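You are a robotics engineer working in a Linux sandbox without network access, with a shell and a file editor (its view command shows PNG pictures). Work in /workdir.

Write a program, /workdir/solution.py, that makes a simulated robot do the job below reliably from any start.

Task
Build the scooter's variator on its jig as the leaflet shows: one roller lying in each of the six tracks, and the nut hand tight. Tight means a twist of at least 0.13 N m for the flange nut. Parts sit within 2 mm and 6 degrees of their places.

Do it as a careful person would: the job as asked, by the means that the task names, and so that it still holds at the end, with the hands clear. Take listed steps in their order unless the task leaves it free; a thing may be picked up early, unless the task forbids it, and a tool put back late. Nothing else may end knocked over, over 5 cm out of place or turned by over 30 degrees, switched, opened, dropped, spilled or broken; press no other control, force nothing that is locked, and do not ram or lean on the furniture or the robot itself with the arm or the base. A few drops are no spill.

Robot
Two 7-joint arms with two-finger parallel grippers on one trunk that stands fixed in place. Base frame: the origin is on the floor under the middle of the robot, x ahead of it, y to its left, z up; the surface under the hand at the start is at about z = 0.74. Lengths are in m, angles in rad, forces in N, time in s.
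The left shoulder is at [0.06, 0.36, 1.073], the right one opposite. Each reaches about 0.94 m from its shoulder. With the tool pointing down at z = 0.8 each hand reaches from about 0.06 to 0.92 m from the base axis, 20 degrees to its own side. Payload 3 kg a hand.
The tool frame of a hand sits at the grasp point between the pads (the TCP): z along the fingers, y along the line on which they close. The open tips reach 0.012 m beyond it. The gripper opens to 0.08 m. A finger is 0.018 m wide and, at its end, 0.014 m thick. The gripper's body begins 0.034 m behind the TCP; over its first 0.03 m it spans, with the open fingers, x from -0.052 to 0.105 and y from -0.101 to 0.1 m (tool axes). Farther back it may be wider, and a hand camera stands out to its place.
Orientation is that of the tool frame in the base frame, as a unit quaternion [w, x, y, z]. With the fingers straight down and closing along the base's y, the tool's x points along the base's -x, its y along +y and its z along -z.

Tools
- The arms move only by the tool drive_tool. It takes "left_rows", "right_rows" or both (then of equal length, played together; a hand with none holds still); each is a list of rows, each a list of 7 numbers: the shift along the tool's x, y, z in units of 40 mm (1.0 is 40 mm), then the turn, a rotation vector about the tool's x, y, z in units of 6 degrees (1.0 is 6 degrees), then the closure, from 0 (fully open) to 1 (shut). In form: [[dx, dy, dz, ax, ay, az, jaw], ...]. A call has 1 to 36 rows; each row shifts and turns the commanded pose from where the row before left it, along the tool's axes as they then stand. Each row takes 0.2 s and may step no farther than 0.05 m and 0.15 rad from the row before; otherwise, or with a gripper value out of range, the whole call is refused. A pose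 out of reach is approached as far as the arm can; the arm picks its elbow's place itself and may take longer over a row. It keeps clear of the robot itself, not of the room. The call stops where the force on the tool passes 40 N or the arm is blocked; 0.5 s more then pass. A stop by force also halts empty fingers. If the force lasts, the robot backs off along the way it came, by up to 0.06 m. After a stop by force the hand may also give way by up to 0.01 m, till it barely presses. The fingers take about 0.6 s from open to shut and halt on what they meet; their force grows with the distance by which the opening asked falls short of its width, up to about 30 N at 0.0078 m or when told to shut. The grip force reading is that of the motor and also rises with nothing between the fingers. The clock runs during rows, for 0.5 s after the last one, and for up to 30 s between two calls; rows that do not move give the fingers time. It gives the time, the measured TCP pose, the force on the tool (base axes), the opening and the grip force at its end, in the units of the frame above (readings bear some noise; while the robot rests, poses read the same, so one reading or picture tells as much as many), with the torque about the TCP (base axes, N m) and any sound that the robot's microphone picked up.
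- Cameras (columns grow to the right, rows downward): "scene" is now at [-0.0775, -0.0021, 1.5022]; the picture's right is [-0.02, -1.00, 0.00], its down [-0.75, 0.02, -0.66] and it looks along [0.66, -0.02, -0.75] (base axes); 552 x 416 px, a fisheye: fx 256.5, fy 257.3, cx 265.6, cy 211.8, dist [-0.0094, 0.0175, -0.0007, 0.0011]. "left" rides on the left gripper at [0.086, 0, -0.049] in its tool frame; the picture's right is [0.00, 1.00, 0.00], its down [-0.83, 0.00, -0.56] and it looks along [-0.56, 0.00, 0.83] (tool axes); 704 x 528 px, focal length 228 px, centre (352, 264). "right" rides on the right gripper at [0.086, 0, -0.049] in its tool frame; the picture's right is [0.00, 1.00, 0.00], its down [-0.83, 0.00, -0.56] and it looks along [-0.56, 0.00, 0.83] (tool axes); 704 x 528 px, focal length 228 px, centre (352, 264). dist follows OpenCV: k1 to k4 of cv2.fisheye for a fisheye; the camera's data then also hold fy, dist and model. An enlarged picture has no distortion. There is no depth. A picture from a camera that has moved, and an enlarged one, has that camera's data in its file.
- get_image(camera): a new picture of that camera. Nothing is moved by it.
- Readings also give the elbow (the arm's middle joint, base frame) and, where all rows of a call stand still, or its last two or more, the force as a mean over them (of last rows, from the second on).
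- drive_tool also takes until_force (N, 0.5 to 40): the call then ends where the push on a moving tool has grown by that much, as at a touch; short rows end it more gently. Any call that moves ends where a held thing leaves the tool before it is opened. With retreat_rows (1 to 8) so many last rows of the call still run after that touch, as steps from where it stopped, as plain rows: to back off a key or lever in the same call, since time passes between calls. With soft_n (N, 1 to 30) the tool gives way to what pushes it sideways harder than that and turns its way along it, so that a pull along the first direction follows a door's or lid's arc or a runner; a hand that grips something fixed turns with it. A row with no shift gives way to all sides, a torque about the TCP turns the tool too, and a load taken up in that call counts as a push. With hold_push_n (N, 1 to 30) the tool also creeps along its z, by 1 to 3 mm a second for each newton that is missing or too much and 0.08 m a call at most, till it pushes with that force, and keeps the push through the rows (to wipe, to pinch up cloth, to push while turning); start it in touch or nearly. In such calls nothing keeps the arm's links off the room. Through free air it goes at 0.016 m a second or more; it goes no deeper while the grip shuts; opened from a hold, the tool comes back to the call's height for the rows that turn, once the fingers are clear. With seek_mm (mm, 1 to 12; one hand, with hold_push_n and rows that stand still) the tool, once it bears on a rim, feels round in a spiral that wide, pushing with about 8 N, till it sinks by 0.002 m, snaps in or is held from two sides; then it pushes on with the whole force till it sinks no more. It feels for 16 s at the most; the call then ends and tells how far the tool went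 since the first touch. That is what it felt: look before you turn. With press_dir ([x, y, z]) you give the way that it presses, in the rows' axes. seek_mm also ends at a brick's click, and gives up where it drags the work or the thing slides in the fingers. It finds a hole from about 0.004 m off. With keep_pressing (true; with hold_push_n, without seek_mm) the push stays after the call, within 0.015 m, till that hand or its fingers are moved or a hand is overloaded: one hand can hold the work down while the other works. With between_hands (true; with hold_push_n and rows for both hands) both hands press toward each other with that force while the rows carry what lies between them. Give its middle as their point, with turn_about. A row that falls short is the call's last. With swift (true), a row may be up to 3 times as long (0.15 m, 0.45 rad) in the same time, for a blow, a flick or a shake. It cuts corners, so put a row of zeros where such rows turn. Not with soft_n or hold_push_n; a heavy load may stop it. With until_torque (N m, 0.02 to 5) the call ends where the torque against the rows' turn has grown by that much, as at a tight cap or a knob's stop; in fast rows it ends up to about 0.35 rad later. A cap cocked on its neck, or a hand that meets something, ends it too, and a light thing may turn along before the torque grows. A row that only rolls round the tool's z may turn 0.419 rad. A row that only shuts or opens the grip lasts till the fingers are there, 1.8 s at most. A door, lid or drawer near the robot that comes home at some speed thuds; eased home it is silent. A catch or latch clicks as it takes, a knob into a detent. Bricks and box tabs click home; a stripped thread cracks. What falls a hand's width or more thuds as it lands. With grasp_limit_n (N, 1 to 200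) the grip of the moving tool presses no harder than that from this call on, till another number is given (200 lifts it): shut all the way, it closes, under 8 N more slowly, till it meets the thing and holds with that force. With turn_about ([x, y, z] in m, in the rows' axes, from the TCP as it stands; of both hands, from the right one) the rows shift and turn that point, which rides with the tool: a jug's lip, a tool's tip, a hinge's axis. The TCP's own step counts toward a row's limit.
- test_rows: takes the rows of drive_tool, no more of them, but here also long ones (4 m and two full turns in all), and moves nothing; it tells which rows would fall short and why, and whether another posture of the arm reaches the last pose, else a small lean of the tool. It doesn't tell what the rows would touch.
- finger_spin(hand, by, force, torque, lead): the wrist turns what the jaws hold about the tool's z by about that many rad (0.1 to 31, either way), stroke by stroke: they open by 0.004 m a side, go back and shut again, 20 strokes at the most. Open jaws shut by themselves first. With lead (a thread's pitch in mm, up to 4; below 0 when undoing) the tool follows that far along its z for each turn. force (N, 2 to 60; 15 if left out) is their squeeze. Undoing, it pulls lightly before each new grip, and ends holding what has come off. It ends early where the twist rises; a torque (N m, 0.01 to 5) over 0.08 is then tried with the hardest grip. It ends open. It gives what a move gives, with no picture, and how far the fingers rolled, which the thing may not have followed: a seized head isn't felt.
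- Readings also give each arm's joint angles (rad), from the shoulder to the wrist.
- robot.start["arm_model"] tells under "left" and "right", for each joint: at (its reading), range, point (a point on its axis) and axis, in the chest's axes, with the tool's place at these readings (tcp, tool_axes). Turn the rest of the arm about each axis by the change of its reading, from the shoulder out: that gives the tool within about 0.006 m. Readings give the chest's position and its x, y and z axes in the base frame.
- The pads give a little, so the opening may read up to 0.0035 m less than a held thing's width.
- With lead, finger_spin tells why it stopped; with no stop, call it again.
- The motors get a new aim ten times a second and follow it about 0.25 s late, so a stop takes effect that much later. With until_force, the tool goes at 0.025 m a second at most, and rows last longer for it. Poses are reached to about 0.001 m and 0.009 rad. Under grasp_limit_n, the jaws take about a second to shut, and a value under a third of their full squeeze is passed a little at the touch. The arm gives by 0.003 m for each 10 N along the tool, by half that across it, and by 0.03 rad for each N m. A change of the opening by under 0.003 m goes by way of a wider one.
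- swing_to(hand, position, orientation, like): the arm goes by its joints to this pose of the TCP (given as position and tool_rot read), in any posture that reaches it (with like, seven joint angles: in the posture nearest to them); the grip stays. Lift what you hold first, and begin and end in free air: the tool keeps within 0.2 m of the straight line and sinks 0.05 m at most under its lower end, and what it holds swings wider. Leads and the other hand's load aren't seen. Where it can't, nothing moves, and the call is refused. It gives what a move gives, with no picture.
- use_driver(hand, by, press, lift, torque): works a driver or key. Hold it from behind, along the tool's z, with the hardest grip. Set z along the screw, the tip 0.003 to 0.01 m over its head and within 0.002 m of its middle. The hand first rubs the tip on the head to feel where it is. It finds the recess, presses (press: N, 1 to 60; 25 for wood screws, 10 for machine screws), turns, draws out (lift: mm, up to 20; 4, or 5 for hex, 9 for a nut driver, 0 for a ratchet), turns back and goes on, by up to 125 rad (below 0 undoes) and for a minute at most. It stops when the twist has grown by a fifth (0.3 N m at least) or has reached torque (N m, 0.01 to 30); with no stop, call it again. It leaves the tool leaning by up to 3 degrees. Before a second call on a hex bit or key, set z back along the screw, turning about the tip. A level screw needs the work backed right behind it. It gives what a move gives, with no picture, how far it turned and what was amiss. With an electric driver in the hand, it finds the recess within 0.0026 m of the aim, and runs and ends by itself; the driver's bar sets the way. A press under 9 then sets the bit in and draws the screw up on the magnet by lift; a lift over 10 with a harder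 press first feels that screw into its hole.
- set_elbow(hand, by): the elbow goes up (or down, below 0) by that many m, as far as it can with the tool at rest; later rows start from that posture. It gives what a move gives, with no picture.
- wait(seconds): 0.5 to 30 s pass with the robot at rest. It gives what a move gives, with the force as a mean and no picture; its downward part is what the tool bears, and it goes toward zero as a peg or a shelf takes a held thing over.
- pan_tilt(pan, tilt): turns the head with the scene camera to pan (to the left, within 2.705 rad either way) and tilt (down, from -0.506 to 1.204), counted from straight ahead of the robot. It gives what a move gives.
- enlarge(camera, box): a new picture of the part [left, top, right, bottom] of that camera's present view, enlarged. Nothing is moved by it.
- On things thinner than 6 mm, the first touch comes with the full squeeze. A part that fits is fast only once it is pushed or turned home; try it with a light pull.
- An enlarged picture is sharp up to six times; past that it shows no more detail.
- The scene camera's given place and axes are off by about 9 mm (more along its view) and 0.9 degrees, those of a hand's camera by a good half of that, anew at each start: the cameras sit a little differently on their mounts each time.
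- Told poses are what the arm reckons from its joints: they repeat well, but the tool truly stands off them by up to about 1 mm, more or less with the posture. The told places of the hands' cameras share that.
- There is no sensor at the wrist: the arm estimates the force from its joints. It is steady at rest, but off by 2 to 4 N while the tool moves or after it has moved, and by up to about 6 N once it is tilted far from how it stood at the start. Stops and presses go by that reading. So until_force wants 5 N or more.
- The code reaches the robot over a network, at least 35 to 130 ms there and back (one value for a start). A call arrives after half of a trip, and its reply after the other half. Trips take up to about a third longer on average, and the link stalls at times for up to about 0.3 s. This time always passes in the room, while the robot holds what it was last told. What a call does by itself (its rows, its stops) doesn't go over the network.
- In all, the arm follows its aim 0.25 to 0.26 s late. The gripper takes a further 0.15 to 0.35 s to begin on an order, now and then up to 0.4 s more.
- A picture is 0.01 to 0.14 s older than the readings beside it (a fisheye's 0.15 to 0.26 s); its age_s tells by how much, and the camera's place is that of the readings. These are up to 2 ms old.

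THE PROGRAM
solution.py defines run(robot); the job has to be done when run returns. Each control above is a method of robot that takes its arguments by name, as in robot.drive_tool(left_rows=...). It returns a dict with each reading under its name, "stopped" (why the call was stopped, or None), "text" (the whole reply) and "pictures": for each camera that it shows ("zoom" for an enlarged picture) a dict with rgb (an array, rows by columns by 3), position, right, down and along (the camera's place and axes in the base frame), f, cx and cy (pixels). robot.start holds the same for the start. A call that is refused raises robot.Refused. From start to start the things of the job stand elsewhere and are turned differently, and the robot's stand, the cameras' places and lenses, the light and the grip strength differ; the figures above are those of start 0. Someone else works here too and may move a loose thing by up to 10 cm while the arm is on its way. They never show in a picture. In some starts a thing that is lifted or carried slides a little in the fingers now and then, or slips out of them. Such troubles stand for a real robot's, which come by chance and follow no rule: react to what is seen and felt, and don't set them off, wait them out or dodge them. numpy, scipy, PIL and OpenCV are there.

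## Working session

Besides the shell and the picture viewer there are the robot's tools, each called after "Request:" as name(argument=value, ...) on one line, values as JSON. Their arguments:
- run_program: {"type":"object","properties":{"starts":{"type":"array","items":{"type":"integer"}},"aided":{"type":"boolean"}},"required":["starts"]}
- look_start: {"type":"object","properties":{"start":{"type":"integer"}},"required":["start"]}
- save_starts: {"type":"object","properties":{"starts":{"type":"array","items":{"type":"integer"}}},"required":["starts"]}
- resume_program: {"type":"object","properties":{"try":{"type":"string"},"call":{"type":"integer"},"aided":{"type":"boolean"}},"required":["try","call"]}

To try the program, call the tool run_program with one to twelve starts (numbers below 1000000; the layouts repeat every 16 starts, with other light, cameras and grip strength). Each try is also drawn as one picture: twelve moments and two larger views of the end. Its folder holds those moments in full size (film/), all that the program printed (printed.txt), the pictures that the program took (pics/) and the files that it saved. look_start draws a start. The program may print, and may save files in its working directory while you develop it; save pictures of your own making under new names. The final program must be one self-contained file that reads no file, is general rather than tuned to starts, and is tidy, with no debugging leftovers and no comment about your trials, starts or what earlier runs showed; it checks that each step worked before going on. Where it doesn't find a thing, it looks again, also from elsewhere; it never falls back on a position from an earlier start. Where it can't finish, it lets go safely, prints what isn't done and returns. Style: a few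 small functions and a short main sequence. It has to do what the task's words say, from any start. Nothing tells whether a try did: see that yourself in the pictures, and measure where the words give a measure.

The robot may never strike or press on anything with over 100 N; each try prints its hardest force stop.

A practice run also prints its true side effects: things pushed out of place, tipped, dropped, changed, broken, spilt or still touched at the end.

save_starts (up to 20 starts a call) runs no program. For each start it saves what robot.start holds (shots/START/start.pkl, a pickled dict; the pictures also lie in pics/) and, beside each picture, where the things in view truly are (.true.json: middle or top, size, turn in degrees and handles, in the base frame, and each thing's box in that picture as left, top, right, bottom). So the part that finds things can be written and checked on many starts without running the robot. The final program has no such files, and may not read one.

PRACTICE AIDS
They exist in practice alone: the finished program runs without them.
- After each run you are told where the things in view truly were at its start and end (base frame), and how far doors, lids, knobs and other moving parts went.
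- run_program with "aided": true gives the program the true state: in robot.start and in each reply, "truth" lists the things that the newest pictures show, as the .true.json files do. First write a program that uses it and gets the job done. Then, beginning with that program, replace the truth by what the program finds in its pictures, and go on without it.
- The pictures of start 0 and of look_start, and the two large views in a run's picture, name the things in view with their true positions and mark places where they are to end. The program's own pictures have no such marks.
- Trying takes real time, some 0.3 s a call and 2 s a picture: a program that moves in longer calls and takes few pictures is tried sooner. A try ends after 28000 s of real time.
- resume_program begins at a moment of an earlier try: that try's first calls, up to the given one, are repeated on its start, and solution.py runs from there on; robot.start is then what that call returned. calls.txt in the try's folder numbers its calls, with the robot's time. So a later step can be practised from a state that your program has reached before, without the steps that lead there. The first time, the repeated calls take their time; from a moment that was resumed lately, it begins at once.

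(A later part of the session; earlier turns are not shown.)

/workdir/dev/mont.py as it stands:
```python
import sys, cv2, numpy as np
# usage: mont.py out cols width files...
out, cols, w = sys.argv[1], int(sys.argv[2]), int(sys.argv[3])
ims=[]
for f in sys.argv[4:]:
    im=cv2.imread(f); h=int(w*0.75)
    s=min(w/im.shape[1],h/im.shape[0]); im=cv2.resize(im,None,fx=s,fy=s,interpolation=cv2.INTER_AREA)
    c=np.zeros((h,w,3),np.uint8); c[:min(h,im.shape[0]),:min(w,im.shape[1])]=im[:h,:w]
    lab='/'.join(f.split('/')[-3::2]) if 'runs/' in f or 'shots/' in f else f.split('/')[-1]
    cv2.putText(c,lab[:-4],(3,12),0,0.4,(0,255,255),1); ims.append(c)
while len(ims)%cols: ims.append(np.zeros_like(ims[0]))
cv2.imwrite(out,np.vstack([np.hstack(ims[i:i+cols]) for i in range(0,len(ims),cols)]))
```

```bash
cd /workdir; ls runs/005_start0; python3 - <<'E'
import pickle,cv2,os
L=pickle.load(open('runs/005_start0/geo.pkl','rb'))
os.makedirs('/tmp/g',exist_ok=True)
for i,(t,a,p,r) in enumerate(L):
    cv2.imwrite(f'/tmp/g/{i:02d}_{t}.png',p['rgb'][...,::-1])
print(sorted(os.listdir('/tmp/g')))
E
cd /tmp/g; python3 /workdir/dev/mont.py /tmp/m.png 2 640 09* 11* 15* 16* 19* 20*;  python3 /workdir/dev/mont.py /tmp/m2.png 2 640 21* 22* 32* 34* 35* 36*; python3 /workdir/dev/mont.py /tmp/m3.png 2 640 37* 38* 39* 40*
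```

```text
calls.txt
film
film.png
geo.pkl
pics
printed.txt
solution.py
['00_cal.png', '01_cal.png', '02_cal.png', '03_cal.png', '04_cal.png', '05_cal.png', '06_cal.png', '07_cal.png', '08_cal.png', '09_jig.png', '10_jig.png', '11_sheave.png', '12_sheave.png', '13_sheave.png', '14_sheave.png', '15_sheave.png', '16_plate.png', '17_plate.png', '18_plate.png', '19_shim.png', '20_washer.png', '21_nut.png', '22_sleeve.png', '23_cal.png', '24_cal.png', '25_cal.png', '26_cal.png', '27_cal.png', '28_cal.png', '29_cal.png', '30_cal.png', '31_cal.png', '32_bush.png', '33_bush.png', '34_roller.png', '35_roller.png', '36_box.png', '37_hand.png', '38_hand.png', '39_hand.png', '40_hand.png']
```

View /tmp/m.png

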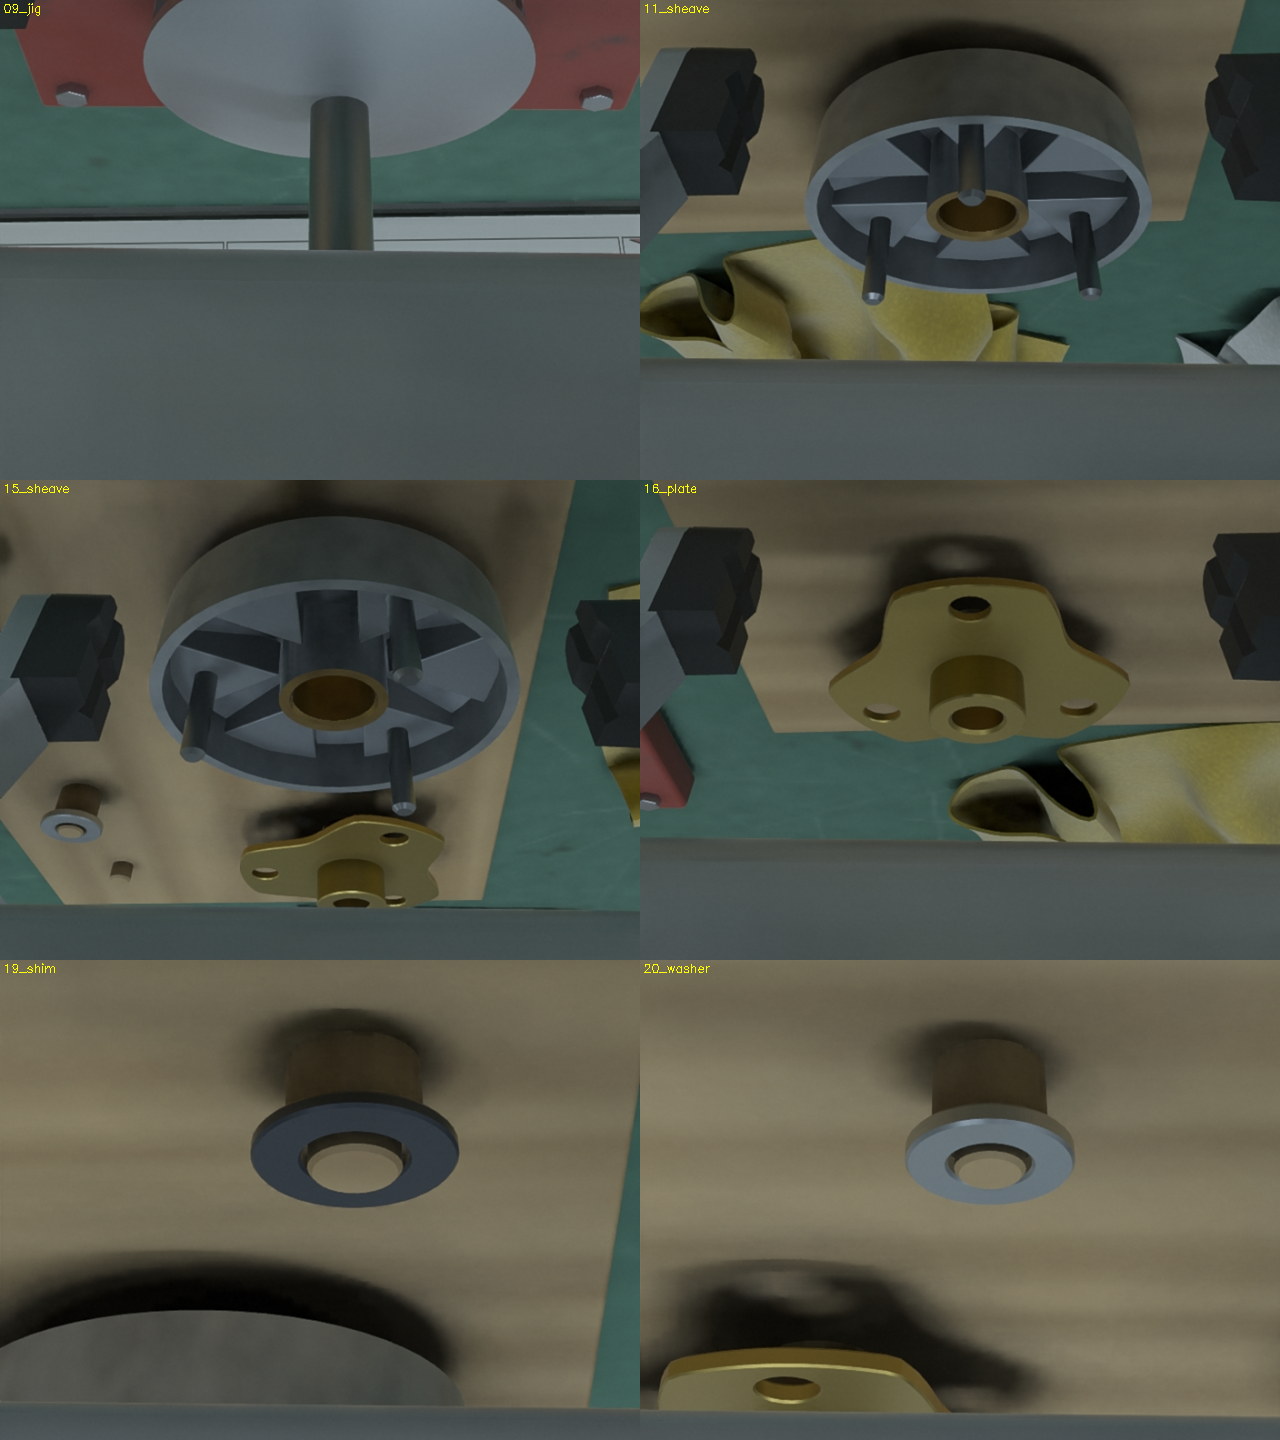

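View /tmp/m2.png

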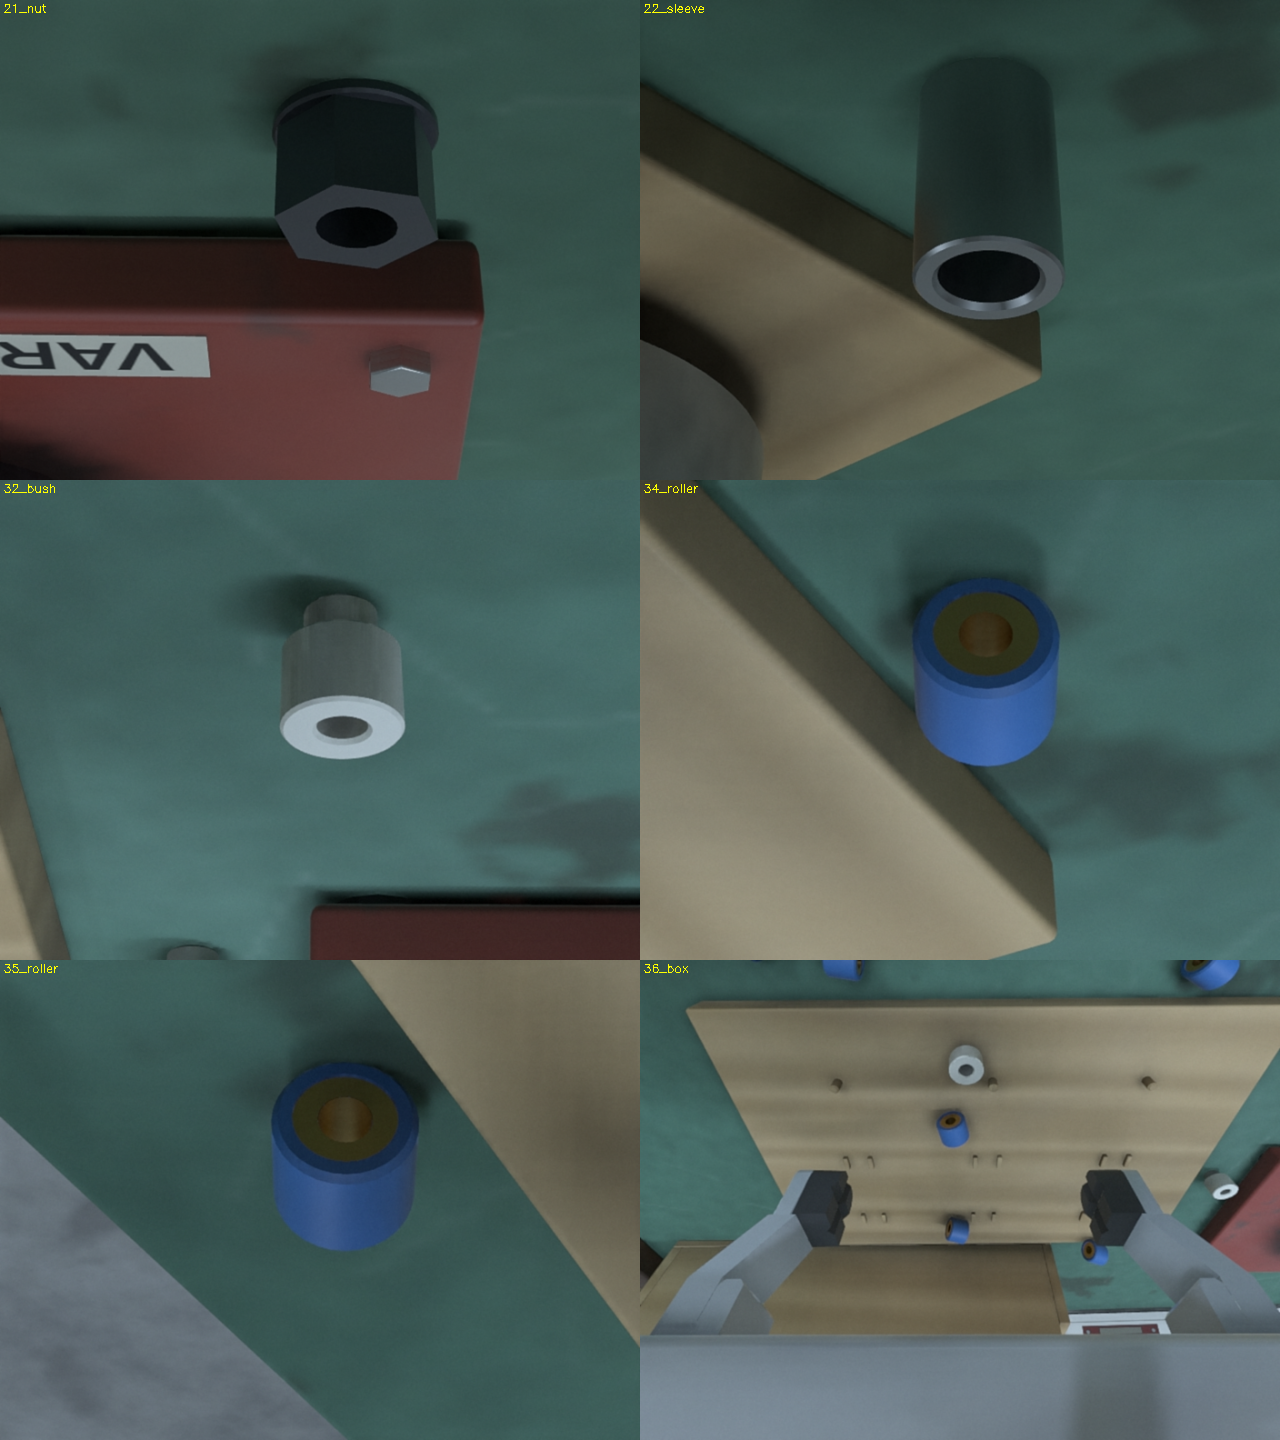

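View /tmp/m3.png

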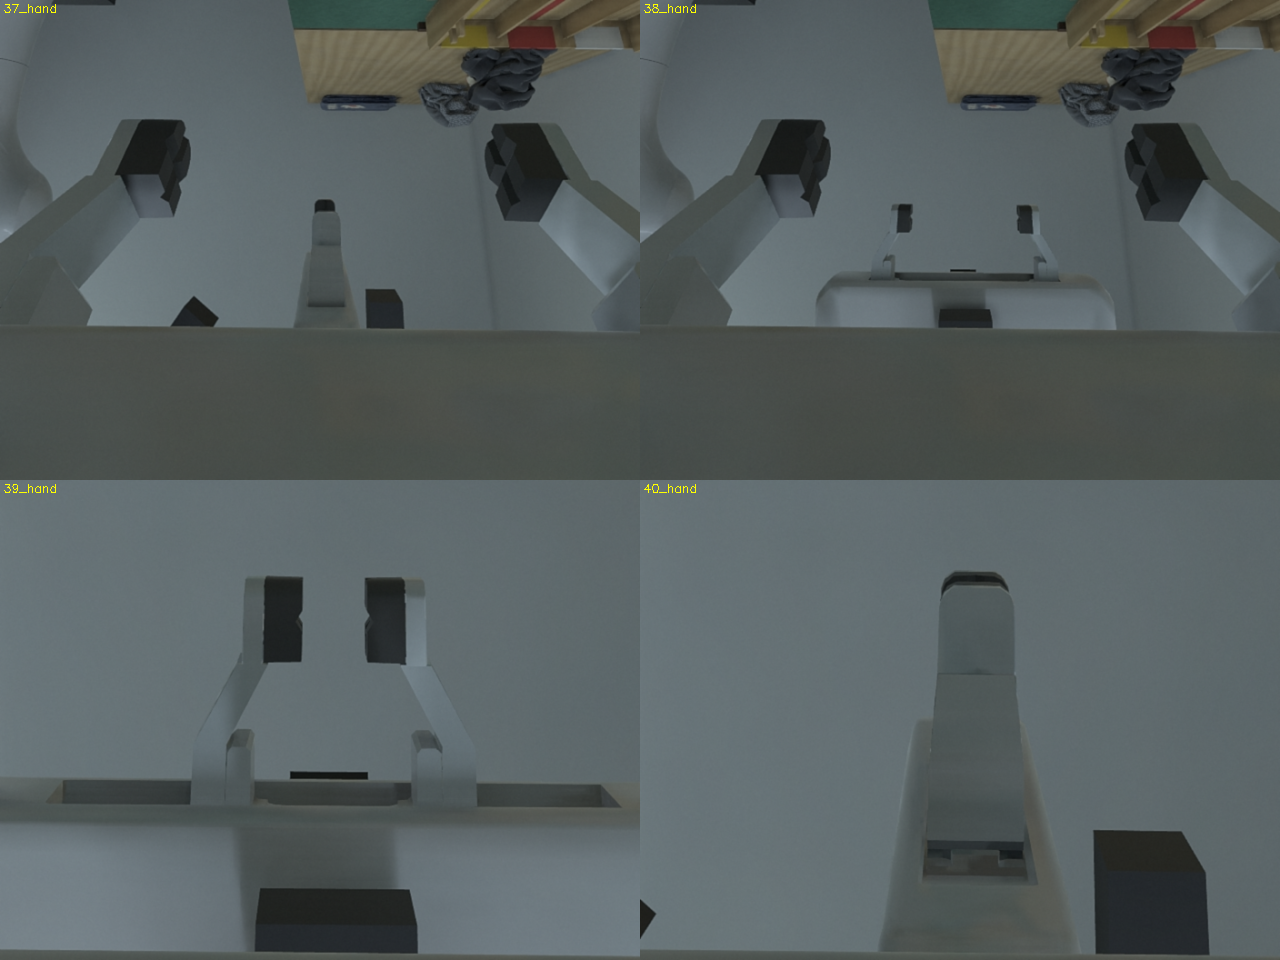

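```bash
cd /workdir; cat > dev/ba.py <<'E'
import pickle, numpy as np, cv2, itertools
from scipy.spatial.transform import Rotation as Rot
from scipy.optimize import least_squares
np.set_printoptions(precision=4,suppress=True,linewidth=160)
def cam(pic,X=np.zeros(6)):
    R=np.array([pic['right'],pic['down'],pic['along']]).T
    U,_,V=np.linalg.svd(R); R=U@V
    return pic['position']+R@X[:3], R@Rot.from_rotvec(X[3:6]).as_matrix(), pic['f']*(1+(X[6] if len(X)>6 else 0)), pic['cx'], pic['cy']
def proj(c,P):
    q=(np.asarray(P)-c[0])@c[1]; return q[...,:2]/q[...,2:]*c[2]+[c[3],c[4]]
def ray(c,uv):
    uv=np.asarray(uv,float); d=np.concatenate([(uv-[c[3],c[4]])/c[2],np.ones(uv.shape[:-1]+(1,))],-1)@c[1].T
    return d/np.linalg.norm(d,axis=-1,keepdims=True)
def plane(c,uv,z):
    d=ray(c,uv); return c[0]+d*((z-c[0][2])/d[...,2:])
def rect(pic,c,ctr,half,res,z):
    g=np.arange(-half,half,res); X,Y=np.meshgrid(ctr[0]-g,ctr[1]-g,indexing='ij')
    P=np.stack([X,Y,np.full_like(X,z)],-1); uv=proj(c,P).astype('f4')
    return cv2.remap(pic['rgb'],uv[...,0],uv[...,1],cv2.INTER_CUBIC),P
def tri(cs,uvs):
    A=np.zeros((3,3));b=np.zeros(3)
    for c,uv in zip(cs,uvs):
        d=ray(c,uv); M=np.eye(3)-np.outer(d,d); A+=M; b+=M@c[0]
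    return np.linalg.solve(A,b)
def calib(pics,ctr,verbose=True):
    X=np.zeros(7)
    sift=cv2.SIFT_create(contrastThreshold=0.01)
    F=[]
    for p in pics:
        im,P=rect(p,cam(p),ctr,0.22,0.0006,0.752)
        k,d=sift.detectAndCompute(cv2.cvtColor(im,cv2.COLOR_RGB2GRAY),None)
        pts=np.array([x.pt for x in k]); W=np.stack([ctr[0]+0.22-pts[:,1]*0.0006,ctr[1]+0.22-pts[:,0]*0.0006,np.full(len(pts),0.752)],-1)
        F.append((W,proj(cam(p),W),d))
    M=[]
    for i,j in itertools.combinations(range(len(pics)),2):
        for a,b in cv2.BFMatcher().knnMatch(F[i][2],F[j][2],k=2):
            if a.distance<0.7*b.distance and np.linalg.norm(F[i][0][a.queryIdx]-F[j][0][a.trainIdx])<0.03:
                M.append((i,j,*F[i][1][a.queryIdx],*F[j][1][a.trainIdx]))
    M=np.array(M); I,J=M[:,0].astype(int),M[:,1].astype(int)
    def res(X):
        cs=[cam(p,X) for p in pics]; o=np.array([c[0] for c in cs])
        d1=np.zeros((len(M),3));d2=d1.copy()
        for k,c in enumerate(cs):
            d1[I==k]=ray(c,M[I==k,2:4]); d2[J==k]=ray(c,M[J==k,4:6])
        n=np.cross(d1,d2); n/=np.linalg.norm(n,axis=1,keepdims=True)
        return ((o[I]-o[J])*n).sum(1)*1000
    for sc in [2,0.5,0.2]:
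        X=least_squares(res,X,loss='cauchy',f_scale=sc,x_scale=0.001).x
    if verbose: print(len(M),X*1000,np.median(abs(res(X))))
    return X
if __name__=='__main__':
    L=pickle.load(open('runs/005_start0/geo.pkl','rb'))
    out={}
    for h in ['left','right']:
        pics=[p for t,a,p,r in L if t=='cal' and a==h]
        out[h]=calib(pics,[0.715,-0.01])
        calib(pics[::2],[0.715,-0.01]); calib(pics[:6],[0.715,-0.01])
    pickle.dump(out,open('dev/X0.pkl','wb'))
E
time python3 dev/ba.py
```

```text
4094 [ -4.3698   1.1999 -10.7181   1.5253  -1.4887  -9.8091  -0.2788] 0.2478194607519847
1216 [ -4.1177   1.4713 -10.9665   2.047   -2.7182  -8.4164  -0.7737] 0.19607936005475407
1795 [ -4.469    1.1458 -10.8976   0.9373  -1.2828  -8.9096   1.4749] 0.22023686819948968
4131 [-2.6285  2.3492 -7.3226  0.8821  1.6429  2.0209  1.024 ] 0.1656748312460713
1383 [-2.677   2.4728 -7.0681  1.2969  1.862   2.1354  0.9418] 0.16934033589874414
1829 [-2.7286  2.175  -7.6035  0.463   1.9734  1.7398  2.196 ] 0.18192464033938044
real	0m6.093s
user	0m8.506s
sys	0m0.626s
```

```bash
cd /workdir; cat > dev/geo.py <<'E'
import sys; sys.path.insert(0,'/workdir/dev')
from ba import *
from scipy.ndimage import map_coordinates, maximum_filter
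from scipy.optimize import minimize
L=pickle.load(open('/workdir/runs/005_start0/geo.pkl','rb')); X0=pickle.load(open('/workdir/dev/X0.pkl','rb'))
class V:
    def __init__(s,i):
        t,a,p,r=L[i]; s.pic=p; s.c=cam(p,X0[a][:6]); s.r=r
        f=cv2.GaussianBlur(np.sqrt(p['rgb'].astype('f4')),(0,0),1.2)
        s.gx=cv2.Sobel(f,-1,1,0)/8; s.gy=cv2.Sobel(f,-1,0,1)/8
    def edge(s,P,T):
        uv=proj(s.c,P); t=proj(s.c,P+T*1e-4)-uv; t/=np.linalg.norm(t,axis=-1,keepdims=True)
        sh=uv.shape[:-1]; u=uv.reshape(-1,uv.shape[-2],2).astype('f4')
        gx=cv2.remap(s.gx,u[...,0],u[...,1],1).reshape(*sh,3); gy=cv2.remap(s.gy,u[...,0],u[...,1],1).reshape(*sh,3)
        g=np.linalg.norm(gx*t[...,1:]-gy*t[...,:1],axis=-1); h=np.linalg.norm(gx*t[...,:1]+gy*t[...,1:],axis=-1)
        g=np.maximum(g-1.5*h,0)
        return g/(g+0.15)
A=np.linspace(0,2*np.pi,90,endpoint=False); U=np.stack([np.cos(A),np.sin(A),0*A],-1); T=np.stack([-np.sin(A),np.cos(A),0*A],-1)
def circ(vs,x,y,z,r):
    x,y,z,r=np.broadcast_arrays(x,y,z,r)
    P=np.stack([x,y,z],-1)[...,None,:]+r[...,None,None]*U
    return np.mean([v.edge(P,T).mean(-1) for v in vs],0)
def best(vs,c,r,span=(0.003,0.003,0.003,0.001),n=12):
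    rng=np.random.default_rng(0); p=np.array([*c,r]); sp=np.array(span)
    for it in range(n):
        Q=p+rng.uniform(-1,1,(3000 if it<2 else 400,4))*sp; Q[0]=p
        s=circ(vs,*Q.T); p=Q[np.argmax(s)]; sp=sp*0.6
    return p,s.max()
def profile(vs,xy,zs,rs,top=10):
    Z,R=np.meshgrid(np.arange(*zs,0.0001),np.arange(*rs,0.0001),indexing='ij')
    S=np.array([circ(vs,xy[0],xy[1],Z[i],R[i]) for i in range(len(Z))])
    pk=np.argwhere(S==maximum_filter(S,(13,5))); pk=sorted(pk,key=lambda k:-S[tuple(k)])[:top]
    for k in pk: print('   z %.1f r %.1f s %.2f'%(Z[tuple(k)]*1000,R[tuple(k)]*1000,S[tuple(k)]))
E
cat > /tmp/a.py <<'E'
import sys; sys.path.insert(0,'/workdir/dev')
from geo import *
vs=[V(i) for i in range(11,16)]
p,s=best(vs,(0.656,0.33,0.776),0.045,(0.002,0.002,0.008,0.0005)); print('sheave',p,s)
profile(vs,p,(0.75,0.795),(0.008,0.047),12)
for a in [184,64,304]:
    q,s=best(vs,(p[0]+0.033*np.cos(np.radians(a)),p[1]+0.033*np.sin(np.radians(a)),0.791),0.002,(0.002,0.002,0.001,0.0007)); print('pin',q,s,np.hypot(*(q-p)[:2]),np.degrees(np.arctan2(*(q-p)[1::-1])))
vs=[V(i) for i in range(16,19)]
p,s=best(vs,(0.657,0.195,0.777),0.0105,(0.004,0.003,0.002,0.0015)); print('plate',p,s)
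profile(vs,p,(0.76,0.78),(0.004,0.044),8)
for a in [184,64,304]:
    q,s=best(vs,(p[0]+0.033*np.cos(np.radians(a)),p[1]+0.033*np.sin(np.radians(a)),0.766),0.0048,(0.002,0.002,0.002,0.0007)); print('hole',q,s,np.hypot(*(q-p)[:2]),np.degrees(np.arctan2(*(q-p)[1::-1])))
vs=[V(i) for i in range(0,9)]
p,s=best(vs,(0.72,-0.01,0.77),0.045,(0.006,0.006,0.012,0.001)); print('jig',p,s)
profile(vs,p,(0.77,0.85),(0.003,0.009),8)
vs=[V(i) for i in range(23,32)]
p,s=best(vs,(0.72,-0.01,0.77),0.045,(0.006,0.006,0.012,0.001)); print('jig R',p,s)
profile(vs,p,(0.77,0.85),(0.003,0.009),8)
vs=[V(i) for i in (32,33)]
p,s=best(vs,(0.551,-0.096,0.755),0.008,(0.002,0.002,0.002,0.0003)); print('bush',p,s)
profile(vs,p,(0.738,0.758),(0.002,0.009),6)
E
time python3 /tmp/a.py
```

```text
sheave [0.6556 0.3304 0.778  0.0449] 0.7419798811802241
   z 777.9 r 41.8 s 0.77
   z 778.0 r 44.9 s 0.74
   z 777.3 r 13.4 s 0.74
   z 776.3 r 10.3 s 0.73
   z 777.5 r 10.9 s 0.73
   z 778.3 r 8.2 s 0.42
   z 780.4 r 41.0 s 0.42
   z 775.7 r 45.5 s 0.42
   z 776.4 r 43.9 s 0.40
   z 770.3 r 41.1 s 0.39
   z 759.1 r 44.7 s 0.38
   z 774.4 r 13.8 s 0.38
pin [0.6228 0.3282 0.7905 0.002 ] 0.585020330862551 0.03286942802574633 -176.10556273053982
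pin [0.6703 0.3599 0.7904 0.0019] 0.4613867872314321 0.03296557982442288 63.560051824706036
pin [0.674  0.303  0.7904 0.0019] 0.43801627360902556 0.0329863757449445 -56.0912692118296
plate [0.6618 0.1961 0.7754 0.0098] 0.4474850973217172
   z 775.4 r 9.8 s 0.45
   z 776.9 r 6.4 s 0.41
   z 777.7 r 7.5 s 0.38
   z 778.9 r 9.7 s 0.37
   z 776.2 r 4.7 s 0.36
   z 776.0 r 10.6 s 0.35
   z 777.7 r 4.6 s 0.34
   z 765.7 r 10.0 s 0.34
hole [0.632  0.1935 0.7654 0.0053] 0.8866182042549831 0.02995742687429685 -174.95925211441474
hole [0.6796 0.2255 0.7653 0.0054] 0.7771780221415163 0.034306179626773806 58.847625609640836
hole [0.6834 0.1684 0.7653 0.0053] 0.7651594244616114 0.0350991129865925 -52.1741287958401
jig [ 0.7149 -0.0095  0.7778  0.0451] 0.8910707055466734
   z 844.1 r 3.8 s 0.65
   z 826.1 r 6.1 s 0.50
   z 787.5 r 6.8 s 0.44
   z 841.0 r 5.4 s 0.40
   z 837.5 r 4.7 s 0.33
   z 835.6 r 4.6 s 0.32
   z 782.0 r 4.2 s 0.30
   z 815.1 r 6.3 s 0.30
jig R [ 0.714  -0.0092  0.7791  0.0452] 0.8924796680198273
   z 844.8 r 3.8 s 0.74
   z 829.7 r 6.6 s 0.52
   z 788.6 r 6.8 s 0.48
   z 841.4 r 5.5 s 0.43
   z 839.2 r 4.5 s 0.40
   z 836.2 r 4.4 s 0.39
   z 832.5 r 4.6 s 0.35
   z 835.4 r 5.3 s 0.34
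bush [ 0.5501 -0.0948  0.7551  0.0078] 0.827619010168904
   z 755.0 r 3.2 s 0.85
   z 755.1 r 7.8 s 0.83
   z 755.4 r 3.7 s 0.61
   z 757.4 r 3.5 s 0.51
   z 752.5 r 3.3 s 0.49
   z 752.4 r 2.9 s 0.48
real	0m32.441s
user	0m32.171s
sys	0m0.464s
```

```bash
cd /workdir; cat > /tmp/a.py <<'E'
import sys; sys.path.insert(0,'/workdir/dev')
from geo import *
C=np.array([0.6556,0.3304,0]); a0=np.radians(3.8)
def line(vs,name,ang,off,r0,r1,z0,z1,doff=0.0015):
    # radial line in track frame: find offset, z at both ends
    e=np.array([np.cos(ang),np.sin(ang),0]); t=np.array([-e[1],e[0],0]); rng=np.random.default_rng(0)
    p=np.array([off,z0,z1]); sp=np.array([doff,0.007,0.007]); s=np.linspace(0,1,40)[:,None]
    for it in range(10):
        Q=p+rng.uniform(-1,1,(4000 if it<1 else 400,3))*sp; Q[0]=p
        A_=C+e*r0+Q[:,:1]*t+Q[:,1:2]*[0,0,1]; B_=C+e*r1+Q[:,:1]*t+Q[:,2:3]*[0,0,1]
        P=A_[:,None]+(B_-A_)[:,None]*s; D=(B_-A_)/np.linalg.norm(B_-A_,axis=1,keepdims=True)
        sc=np.mean([v.edge(P,D[:,None]).mean(-1) for v in vs],0); p=Q[np.argmax(sc)]; sp*=0.55
    print(name,np.round(p*1000,1),round(sc.max(),2))
vs=[V(i) for i in range(11,16)]
for k in range(6):
    for sg in (1,-1): line(vs,f'wall{k}{sg}',a0+np.radians(30+60*k),sg*0.007,0.018,0.038,0.770,0.770)
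vs=[V(i) for i in range(16,19)]
profile(vs,(0.665,0.1958),(0.76,0.78),(0.004,0.044),8)
im=np.hstack([V(12).pic['rgb'],V(13).pic['rgb']])
im=(255*(im/im.max())**0.7).astype('u1')
cv2.imwrite('/tmp/m.png',im[...,::-1])
E
time python3 /tmp/a.py
```

```text
wall01 [  7.6 770.5 770. ] 0.58
wall0-1 [ -7.1 770.2 769.4] 0.65
wall11 [  7.1 769.9 769.4] 0.7
wall1-1 [ -7.4 769.1 769.1] 0.8
wall21 [  7.2 769.7 769.9] 0.65
wall2-1 [ -7.1 769.8 769.8] 0.74
wall31 [  6.7 770.1 770.4] 0.77
wall3-1 [ -7.2 770.2 770.3] 0.57
wall41 [  7.6 769.  769. ] 0.72
wall4-1 [ -7.  769.6 769.6] 0.62
wall51 [  7.4 769.7 769.7] 0.49
wall5-1 [ -7.1 769.7 769.7] 0.52
   z 775.4 r 6.8 s 0.80
   z 776.1 r 7.7 s 0.75
   z 775.8 r 12.9 s 0.57
   z 775.8 r 12.4 s 0.56
   z 766.1 r 13.2 s 0.46
   z 765.7 r 12.7 s 0.42
   z 765.2 r 42.4 s 0.40
   z 771.9 r 13.1 s 0.39
real	0m6.507s
user	0m6.336s
sys	0m0.381s
```

View /tmp/m.png

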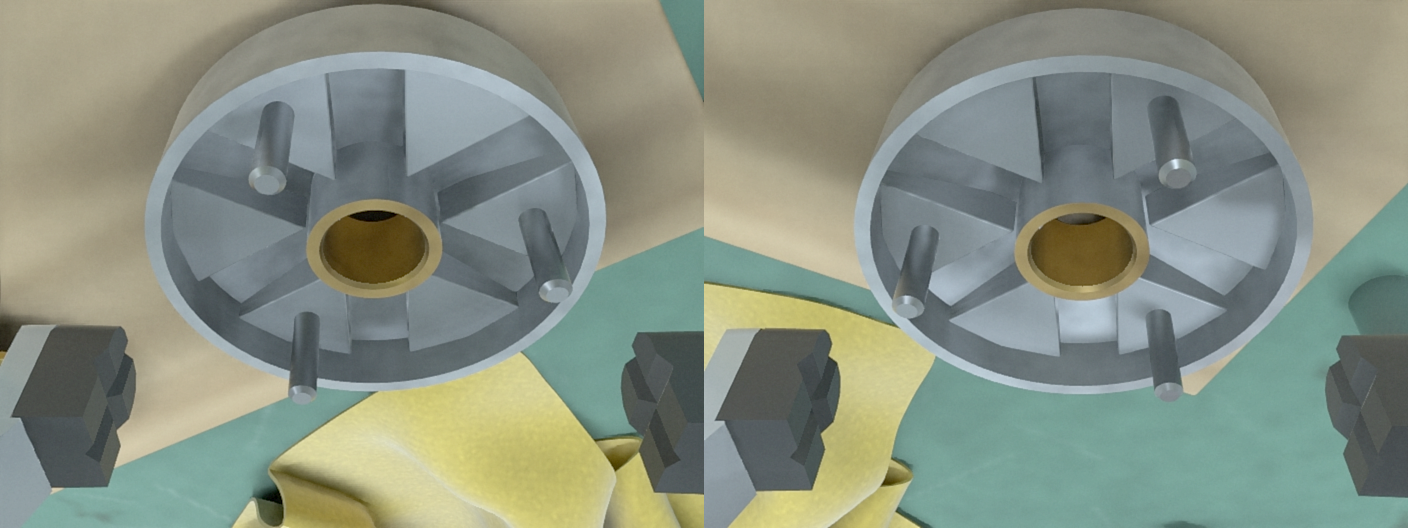

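```bash
cd /workdir; cat > /tmp/a.py <<'E'
import sys; sys.path.insert(0,'/workdir/dev')
from geo import *
for i in list(range(0,23,2))+list(range(23,37,2)):
    t,h,pic,r=L[i]; q=r[h+'_tool_rot']; R=Rot.from_quat([*q[1:],q[0]]).as_matrix()
    Rc=np.array([pic['right'],pic['down'],pic['along']]).T
    a=np.radians(34.2); M=np.array([[0,1,0],[-np.cos(a),0,-np.sin(a)],[-np.sin(a),0,np.cos(a)]]).T
    R2=Rc@M.T
    print(i,h,np.round(1000*R2.T@(pic['position']-r[h+'_position']),2),np.round(1000*Rot.from_matrix(R.T@R2).as_rotvec(),1),r[h+'_wrist_force'],r[h+'_wrist_torque'],r[h+'_joint angles'])
ims=[]
for h,idx in (('left',0),('right',23)):
    v=V(idx); im,P=rect(v.pic,v.c,(0.7145,-0.0093),0.1,0.0004,0.756); ims.append(im)
v=V(10); ims.append(cv2.resize(v.pic['rgb'],(667,500)))
cv2.imwrite('/tmp/m.png',np.hstack([i[:500] for i in ims])[...,::-1])
E
time python3 /tmp/a.py
```

```text
0 left [ 85.34   0.19 -48.9 ] [-0.2  0.9 -0.9] [-0.2, -0.7, 0.1] [0.09, -0.2, 0.08] [0.457, 1.068, 0.058, 0.759, -0.051, 1.312, 0.497]
2 left [ 85.43   0.   -49.05] [-1.7 -0.1 -0.1] [-1.7, 0.2, 1.3] [-0.1, -0.04, -0.01] [0.442, 1.213, 0.108, 0.539, 0.026, 1.632, 0.489]
4 left [ 85.6    0.43 -48.95] [ 0.3 -0.6  0.2] [-0.7, 0.4, 0.6] [-0.03, -0.02, 0.02] [0.394, 0.895, 0.206, 1.11, -0.176, 1.152, -0.276]
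6 left [ 85.95   0.39 -49.34] [ 1.1  1.1 -1.5] [-0.7, -0.3, -0.1] [0.08, -0.08, 0.05] [0.372, 0.915, 0.346, 1.082, -0.291, 1.189, -1.045]
8 left [ 86.34   0.48 -48.76] [ 1.7 -0.  -0.3] [-0.3, 0.5, -0.9] [0.07, -0.27, -0.01] [0.45, 0.7, 0.25, 1.583, -0.894, 0.862, -1.395]
10 left [ 85.48   0.57 -48.89] [ 0.3  0.1 -2.2] [-1.2, -0.4, 0.1] [-0.04, -0.28, -0.07] [0.326, 0.799, 0.204, 1.491, -0.19, 0.874, -0.279]
12 left [ 85.3    0.2  -49.22] [ 0.4  1.5 -0.1] [-0.7, 0.4, -0.1] [0.0, -0.08, 0.08] [-0.009, 0.522, 0.052, 2.061, -0.056, 0.557, -0.435]
14 left [ 85.53   0.23 -49.3 ] [0.4 0.1 0.4] [-0.9, -1.1, 1.6] [0.11, -0.13, 0.03] [0.042, 0.836, 0.002, 1.393, 0.009, 1.26, 0.042]
16 left [ 85.32   0.05 -49.  ] [ 0.3  0.4 -0.9] [-0.8, 0.6, -1.1] [-0.03, -0.14, 0.04] [0.192, 0.489, 0.103, 2.204, -0.106, 0.456, 0.374]
18 left [ 85.59  -0.78 -48.81] [-0.2  0.1  0.5] [-0.9, -0.5, 0.1] [0.01, -0.14, 0.08] [0.298, 0.604, -0.01, 1.953, 0.017, 0.588, 0.976]
20 left [ 85.48   0.16 -48.84] [-0.3 -0.4  0.8] [-1.2, -0.5, 0.8] [0.05, -0.13, 0.16] [0.255, 0.342, 0.045, 2.552, -0.054, 0.248, 0.354]
22 left [ 85.47   0.24 -48.99] [ 0.   0.1 -0.8] [-2.0, -0.2, -0.2] [0.09, -0.22, 0.1] [-0.234, 0.503, 0.017, 2.18, -0.021, 0.456, -0.897]
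23 right [ 86.74   0.69 -49.23] [-0.4  0.8 -0.7] [0.0, -1.0, 0.5] [0.02, -0.11, -0.05] [0.403, 0.995, 0.113, 0.894, -0.099, 1.257, 0.496]
25 right [ 86.59   0.88 -49.02] [-0.4  1.1 -1.2] [-0.5, -0.7, 0.0] [0.18, -0.19, -0.07] [0.398, 1.189, 0.155, 0.583, -0.014, 1.632, 0.473]
27 right [ 85.61   1.02 -49.43] [-0.8  1.6  0.9] [0.1, -0.3, 0.7] [0.16, 0.0, -0.06] [0.337, 0.859, 0.25, 1.183, -0.202, 1.122, -0.283]
29 right [ 85.06   0.47 -49.64] [-1.1 -1.3 -0.2] [0.5, 0.5, 0.0] [-0.06, -0.04, -0.12] [0.309, 0.871, 0.386, 1.169, -0.316, 1.157, -1.054]
31 right [ 85.51  -0.07 -50.25] [-1.  -1.4 -1.7] [0.3, 0.2, 3.2] [-0.01, -0.05, -0.14] [0.387, 0.672, 0.288, 1.639, -0.93, 0.845, -1.375]
33 right [ 86.72   1.13 -49.36] [-0.5  0.4 -1.8] [1.2, -0.2, 1.0] [-0.01, 0.12, -0.01] [0.267, 0.611, 0.175, 1.946, -0.178, 0.599, 0.56]
35 right [ 86.59  -0.97 -49.13] [ 0.4 -0.5 -1. ] [0.4, 0.3, 1.4] [0.05, -0.06, -0.02] [1.229, 0.672, -0.761, 2.251, 0.916, 0.569, 1.831]
real	0m0.659s
user	0m0.609s
sys	0m0.151s
```

View /tmp/m.png

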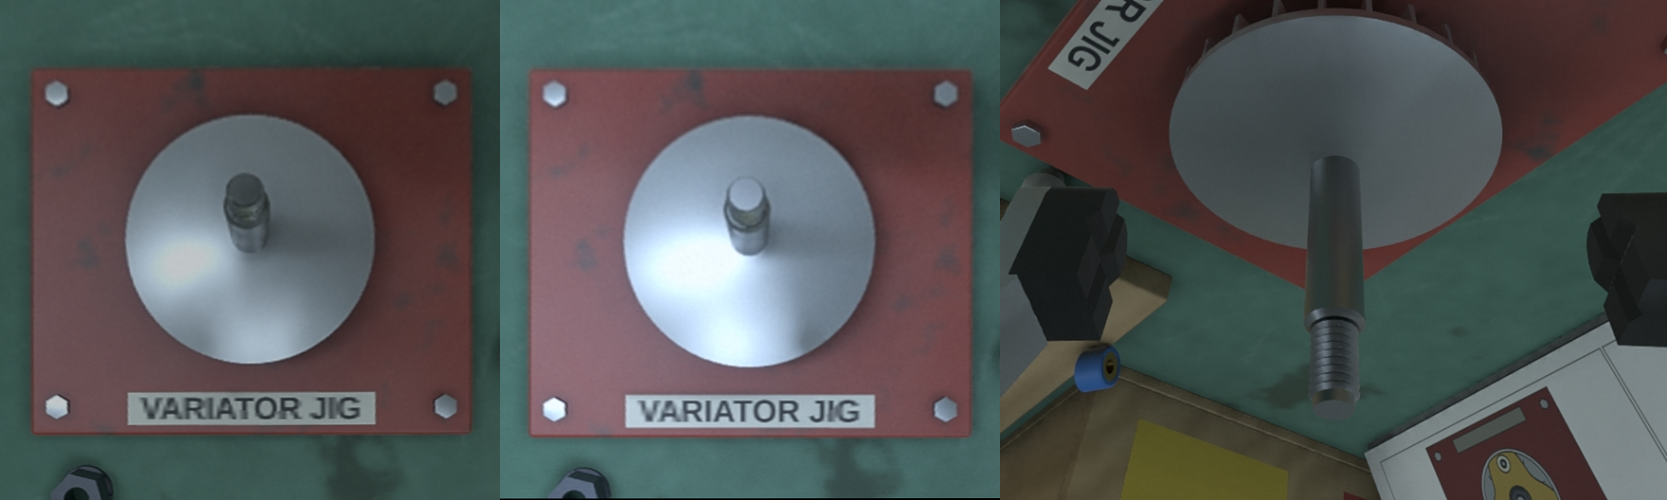

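```bash
cd /workdir; cat > /tmp/a.py <<'E'
import sys,json; sys.path.insert(0,'/workdir/dev')
from geo import *
import geo
def old(n):
    d=json.load(open(f'runs/004_start0/pics/{n}_zoom.json')); d={k:np.array(v) if isinstance(v,list) else v for k,v in d.items()}
    d['rgb']=cv2.imread(f'runs/004_start0/pics/{n}_zoom.png')[...,::-1].copy(); L.append(('x','left',d,{})); return V(len(L)-1)
for name,vs,c,r,zs,rs in [('shim',[V(19),old('015')],(0.554,0.353,0.764),0.013,(0.76,0.768),(0.004,0.015)),
   ('washer',[V(20),old('018')],(0.563,0.224,0.764),0.0105,(0.76,0.768),(0.003,0.012)),
   ('sleeve',[V(22),old('022')],(0.658,0.434,0.768),0.0097,(0.765,0.771),(0.005,0.012)),
   ('nut',[V(21),old('020')],(0.614,0.061,0.754),0.005,(0.739,0.757),(0.004,0.013)),]:
    p,s=best(vs,c,r,(0.002,0.002,0.002,0.0005)); print(name,p,s); profile(vs,p,zs,rs,6)
# radial edge profiles from top views
def radial(v,c,rs):
    r=np.arange(*rs,0.00005); s=circ([v],c[0],c[1],c[2],r); pk=np.where((s==maximum_filter(s,7))&(s>0.25))[0]; print('  ',[(round(r[k]*1000,2),round(float(s[k]),2)) for k in pk])
for n,c,r in [('015',(0.554,0.353,0.764),0.013),('018',(0.563,0.224,0.764),0.0105),('022',(0.658,0.434,0.768),0.0097)]:
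    v=old(n); p,s=best([v],c,r,(0.002,0.002,0,0.0005)); radial(v,p,(0.003,0.015))
ims=[]
v=old('020'); im,P=rect(v.pic,v.c,(0.6145,0.0615),0.016,0.00008,0.754); ims.append(im)
v=V(17); im,P=rect(v.pic,v.c,(0.665,0.1958),0.05,0.00025,0.7654); ims.append(im)
# roller end face, bush side (plane through the axis)
def planeview(v,o,a,b,half=0.016,res=0.00008):
    g=np.arange(-half,half,res)[:400]; P=np.array(o)+g[None,:,None]*np.array(a)+g[:,None,None]*np.array(b); uv=proj(v.c,P).astype('f4')
    return cv2.remap(v.pic['rgb'],uv[...,0],uv[...,1],cv2.INTER_CUBIC)
ims.append(planeview(V(32),(0.5501,-0.0948,0.7475),(0,-1,0),(0,0,-1)))
e=np.array([np.cos(np.radians(61)),np.sin(np.radians(61)),0])
ims.append(planeview(V(34),np.array((0.5235,-0.1945,0.748))-0.0065*e,(e[1],-e[0],0),(0,0,-1)))
ims.append(planeview(V(21),(0.6145,0.0615,0.747),(0,-1,0),(0,0,-1)))
ims.append(planeview(V(10),(0.7149,-0.0095,0.832),(-np.sin(np.radians(50)),-np.cos(np.radians(50)),0),(0,0,-1)))
ims=[np.ascontiguousarray((255*(i[:400,:400]/i.max())**0.7).astype('u1')) for i in ims]
for i in ims:
    for k in range(0,400,25):
        cv2.line(i,(k,196),(k,204),(255,255,0)); cv2.line(i,(196,k),(204,k),(255,255,0))
cv2.imwrite('/tmp/m.png',np.vstack([np.hstack(ims[:3]),np.hstack(ims[3:])])[...,::-1])
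E
time python3 /tmp/a.py
```

```text
shim [0.5541 0.3537 0.7629 0.0135] 0.8368862982334457
   z 762.9 r 13.5 s 0.84
   z 764.3 r 6.1 s 0.83
   z 763.2 r 13.1 s 0.78
   z 763.3 r 7.4 s 0.73
   z 764.8 r 5.5 s 0.71
   z 761.5 r 13.4 s 0.65
washer [0.5629 0.2241 0.7637 0.0106] 0.7506622670146721
   z 763.7 r 5.9 s 0.83
   z 764.1 r 4.6 s 0.78
   z 763.7 r 10.6 s 0.75
   z 764.7 r 4.0 s 0.67
   z 761.4 r 11.0 s 0.61
   z 762.9 r 4.6 s 0.60
sleeve [0.6579 0.4341 0.7665 0.0099] 0.7483752965590972
   z 766.3 r 6.7 s 0.86
   z 766.5 r 9.9 s 0.74
   z 767.0 r 9.6 s 0.72
   z 767.0 r 7.4 s 0.71
   z 768.3 r 9.5 s 0.55
   z 768.2 r 7.4 s 0.49
nut [0.6144 0.062  0.7533 0.0053] 0.8526908635165644
   z 753.3 r 5.3 s 0.85
   z 740.8 r 11.5 s 0.50
   z 739.7 r 11.6 s 0.48
   z 741.3 r 11.1 s 0.42
   z 740.5 r 11.1 s 0.42
   z 739.2 r 11.1 s 0.41
   [(np.float64(5.5), 0.53), (np.float64(6.1), 0.81), (np.float64(6.9), 0.73), (np.float64(7.3), 0.89), (np.float64(13.05), 0.86), (np.float64(13.4), 0.88)]
   [(np.float64(4.0), 0.68), (np.float64(4.65), 0.89), (np.float64(5.85), 0.9), (np.float64(10.6), 0.88)]
   [(np.float64(6.65), 0.82), (np.float64(7.4), 0.73), (np.float64(9.55), 0.77), (np.float64(9.9), 0.58)]
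real	0m3.373s
user	0m3.307s
sys	0m0.276s
```

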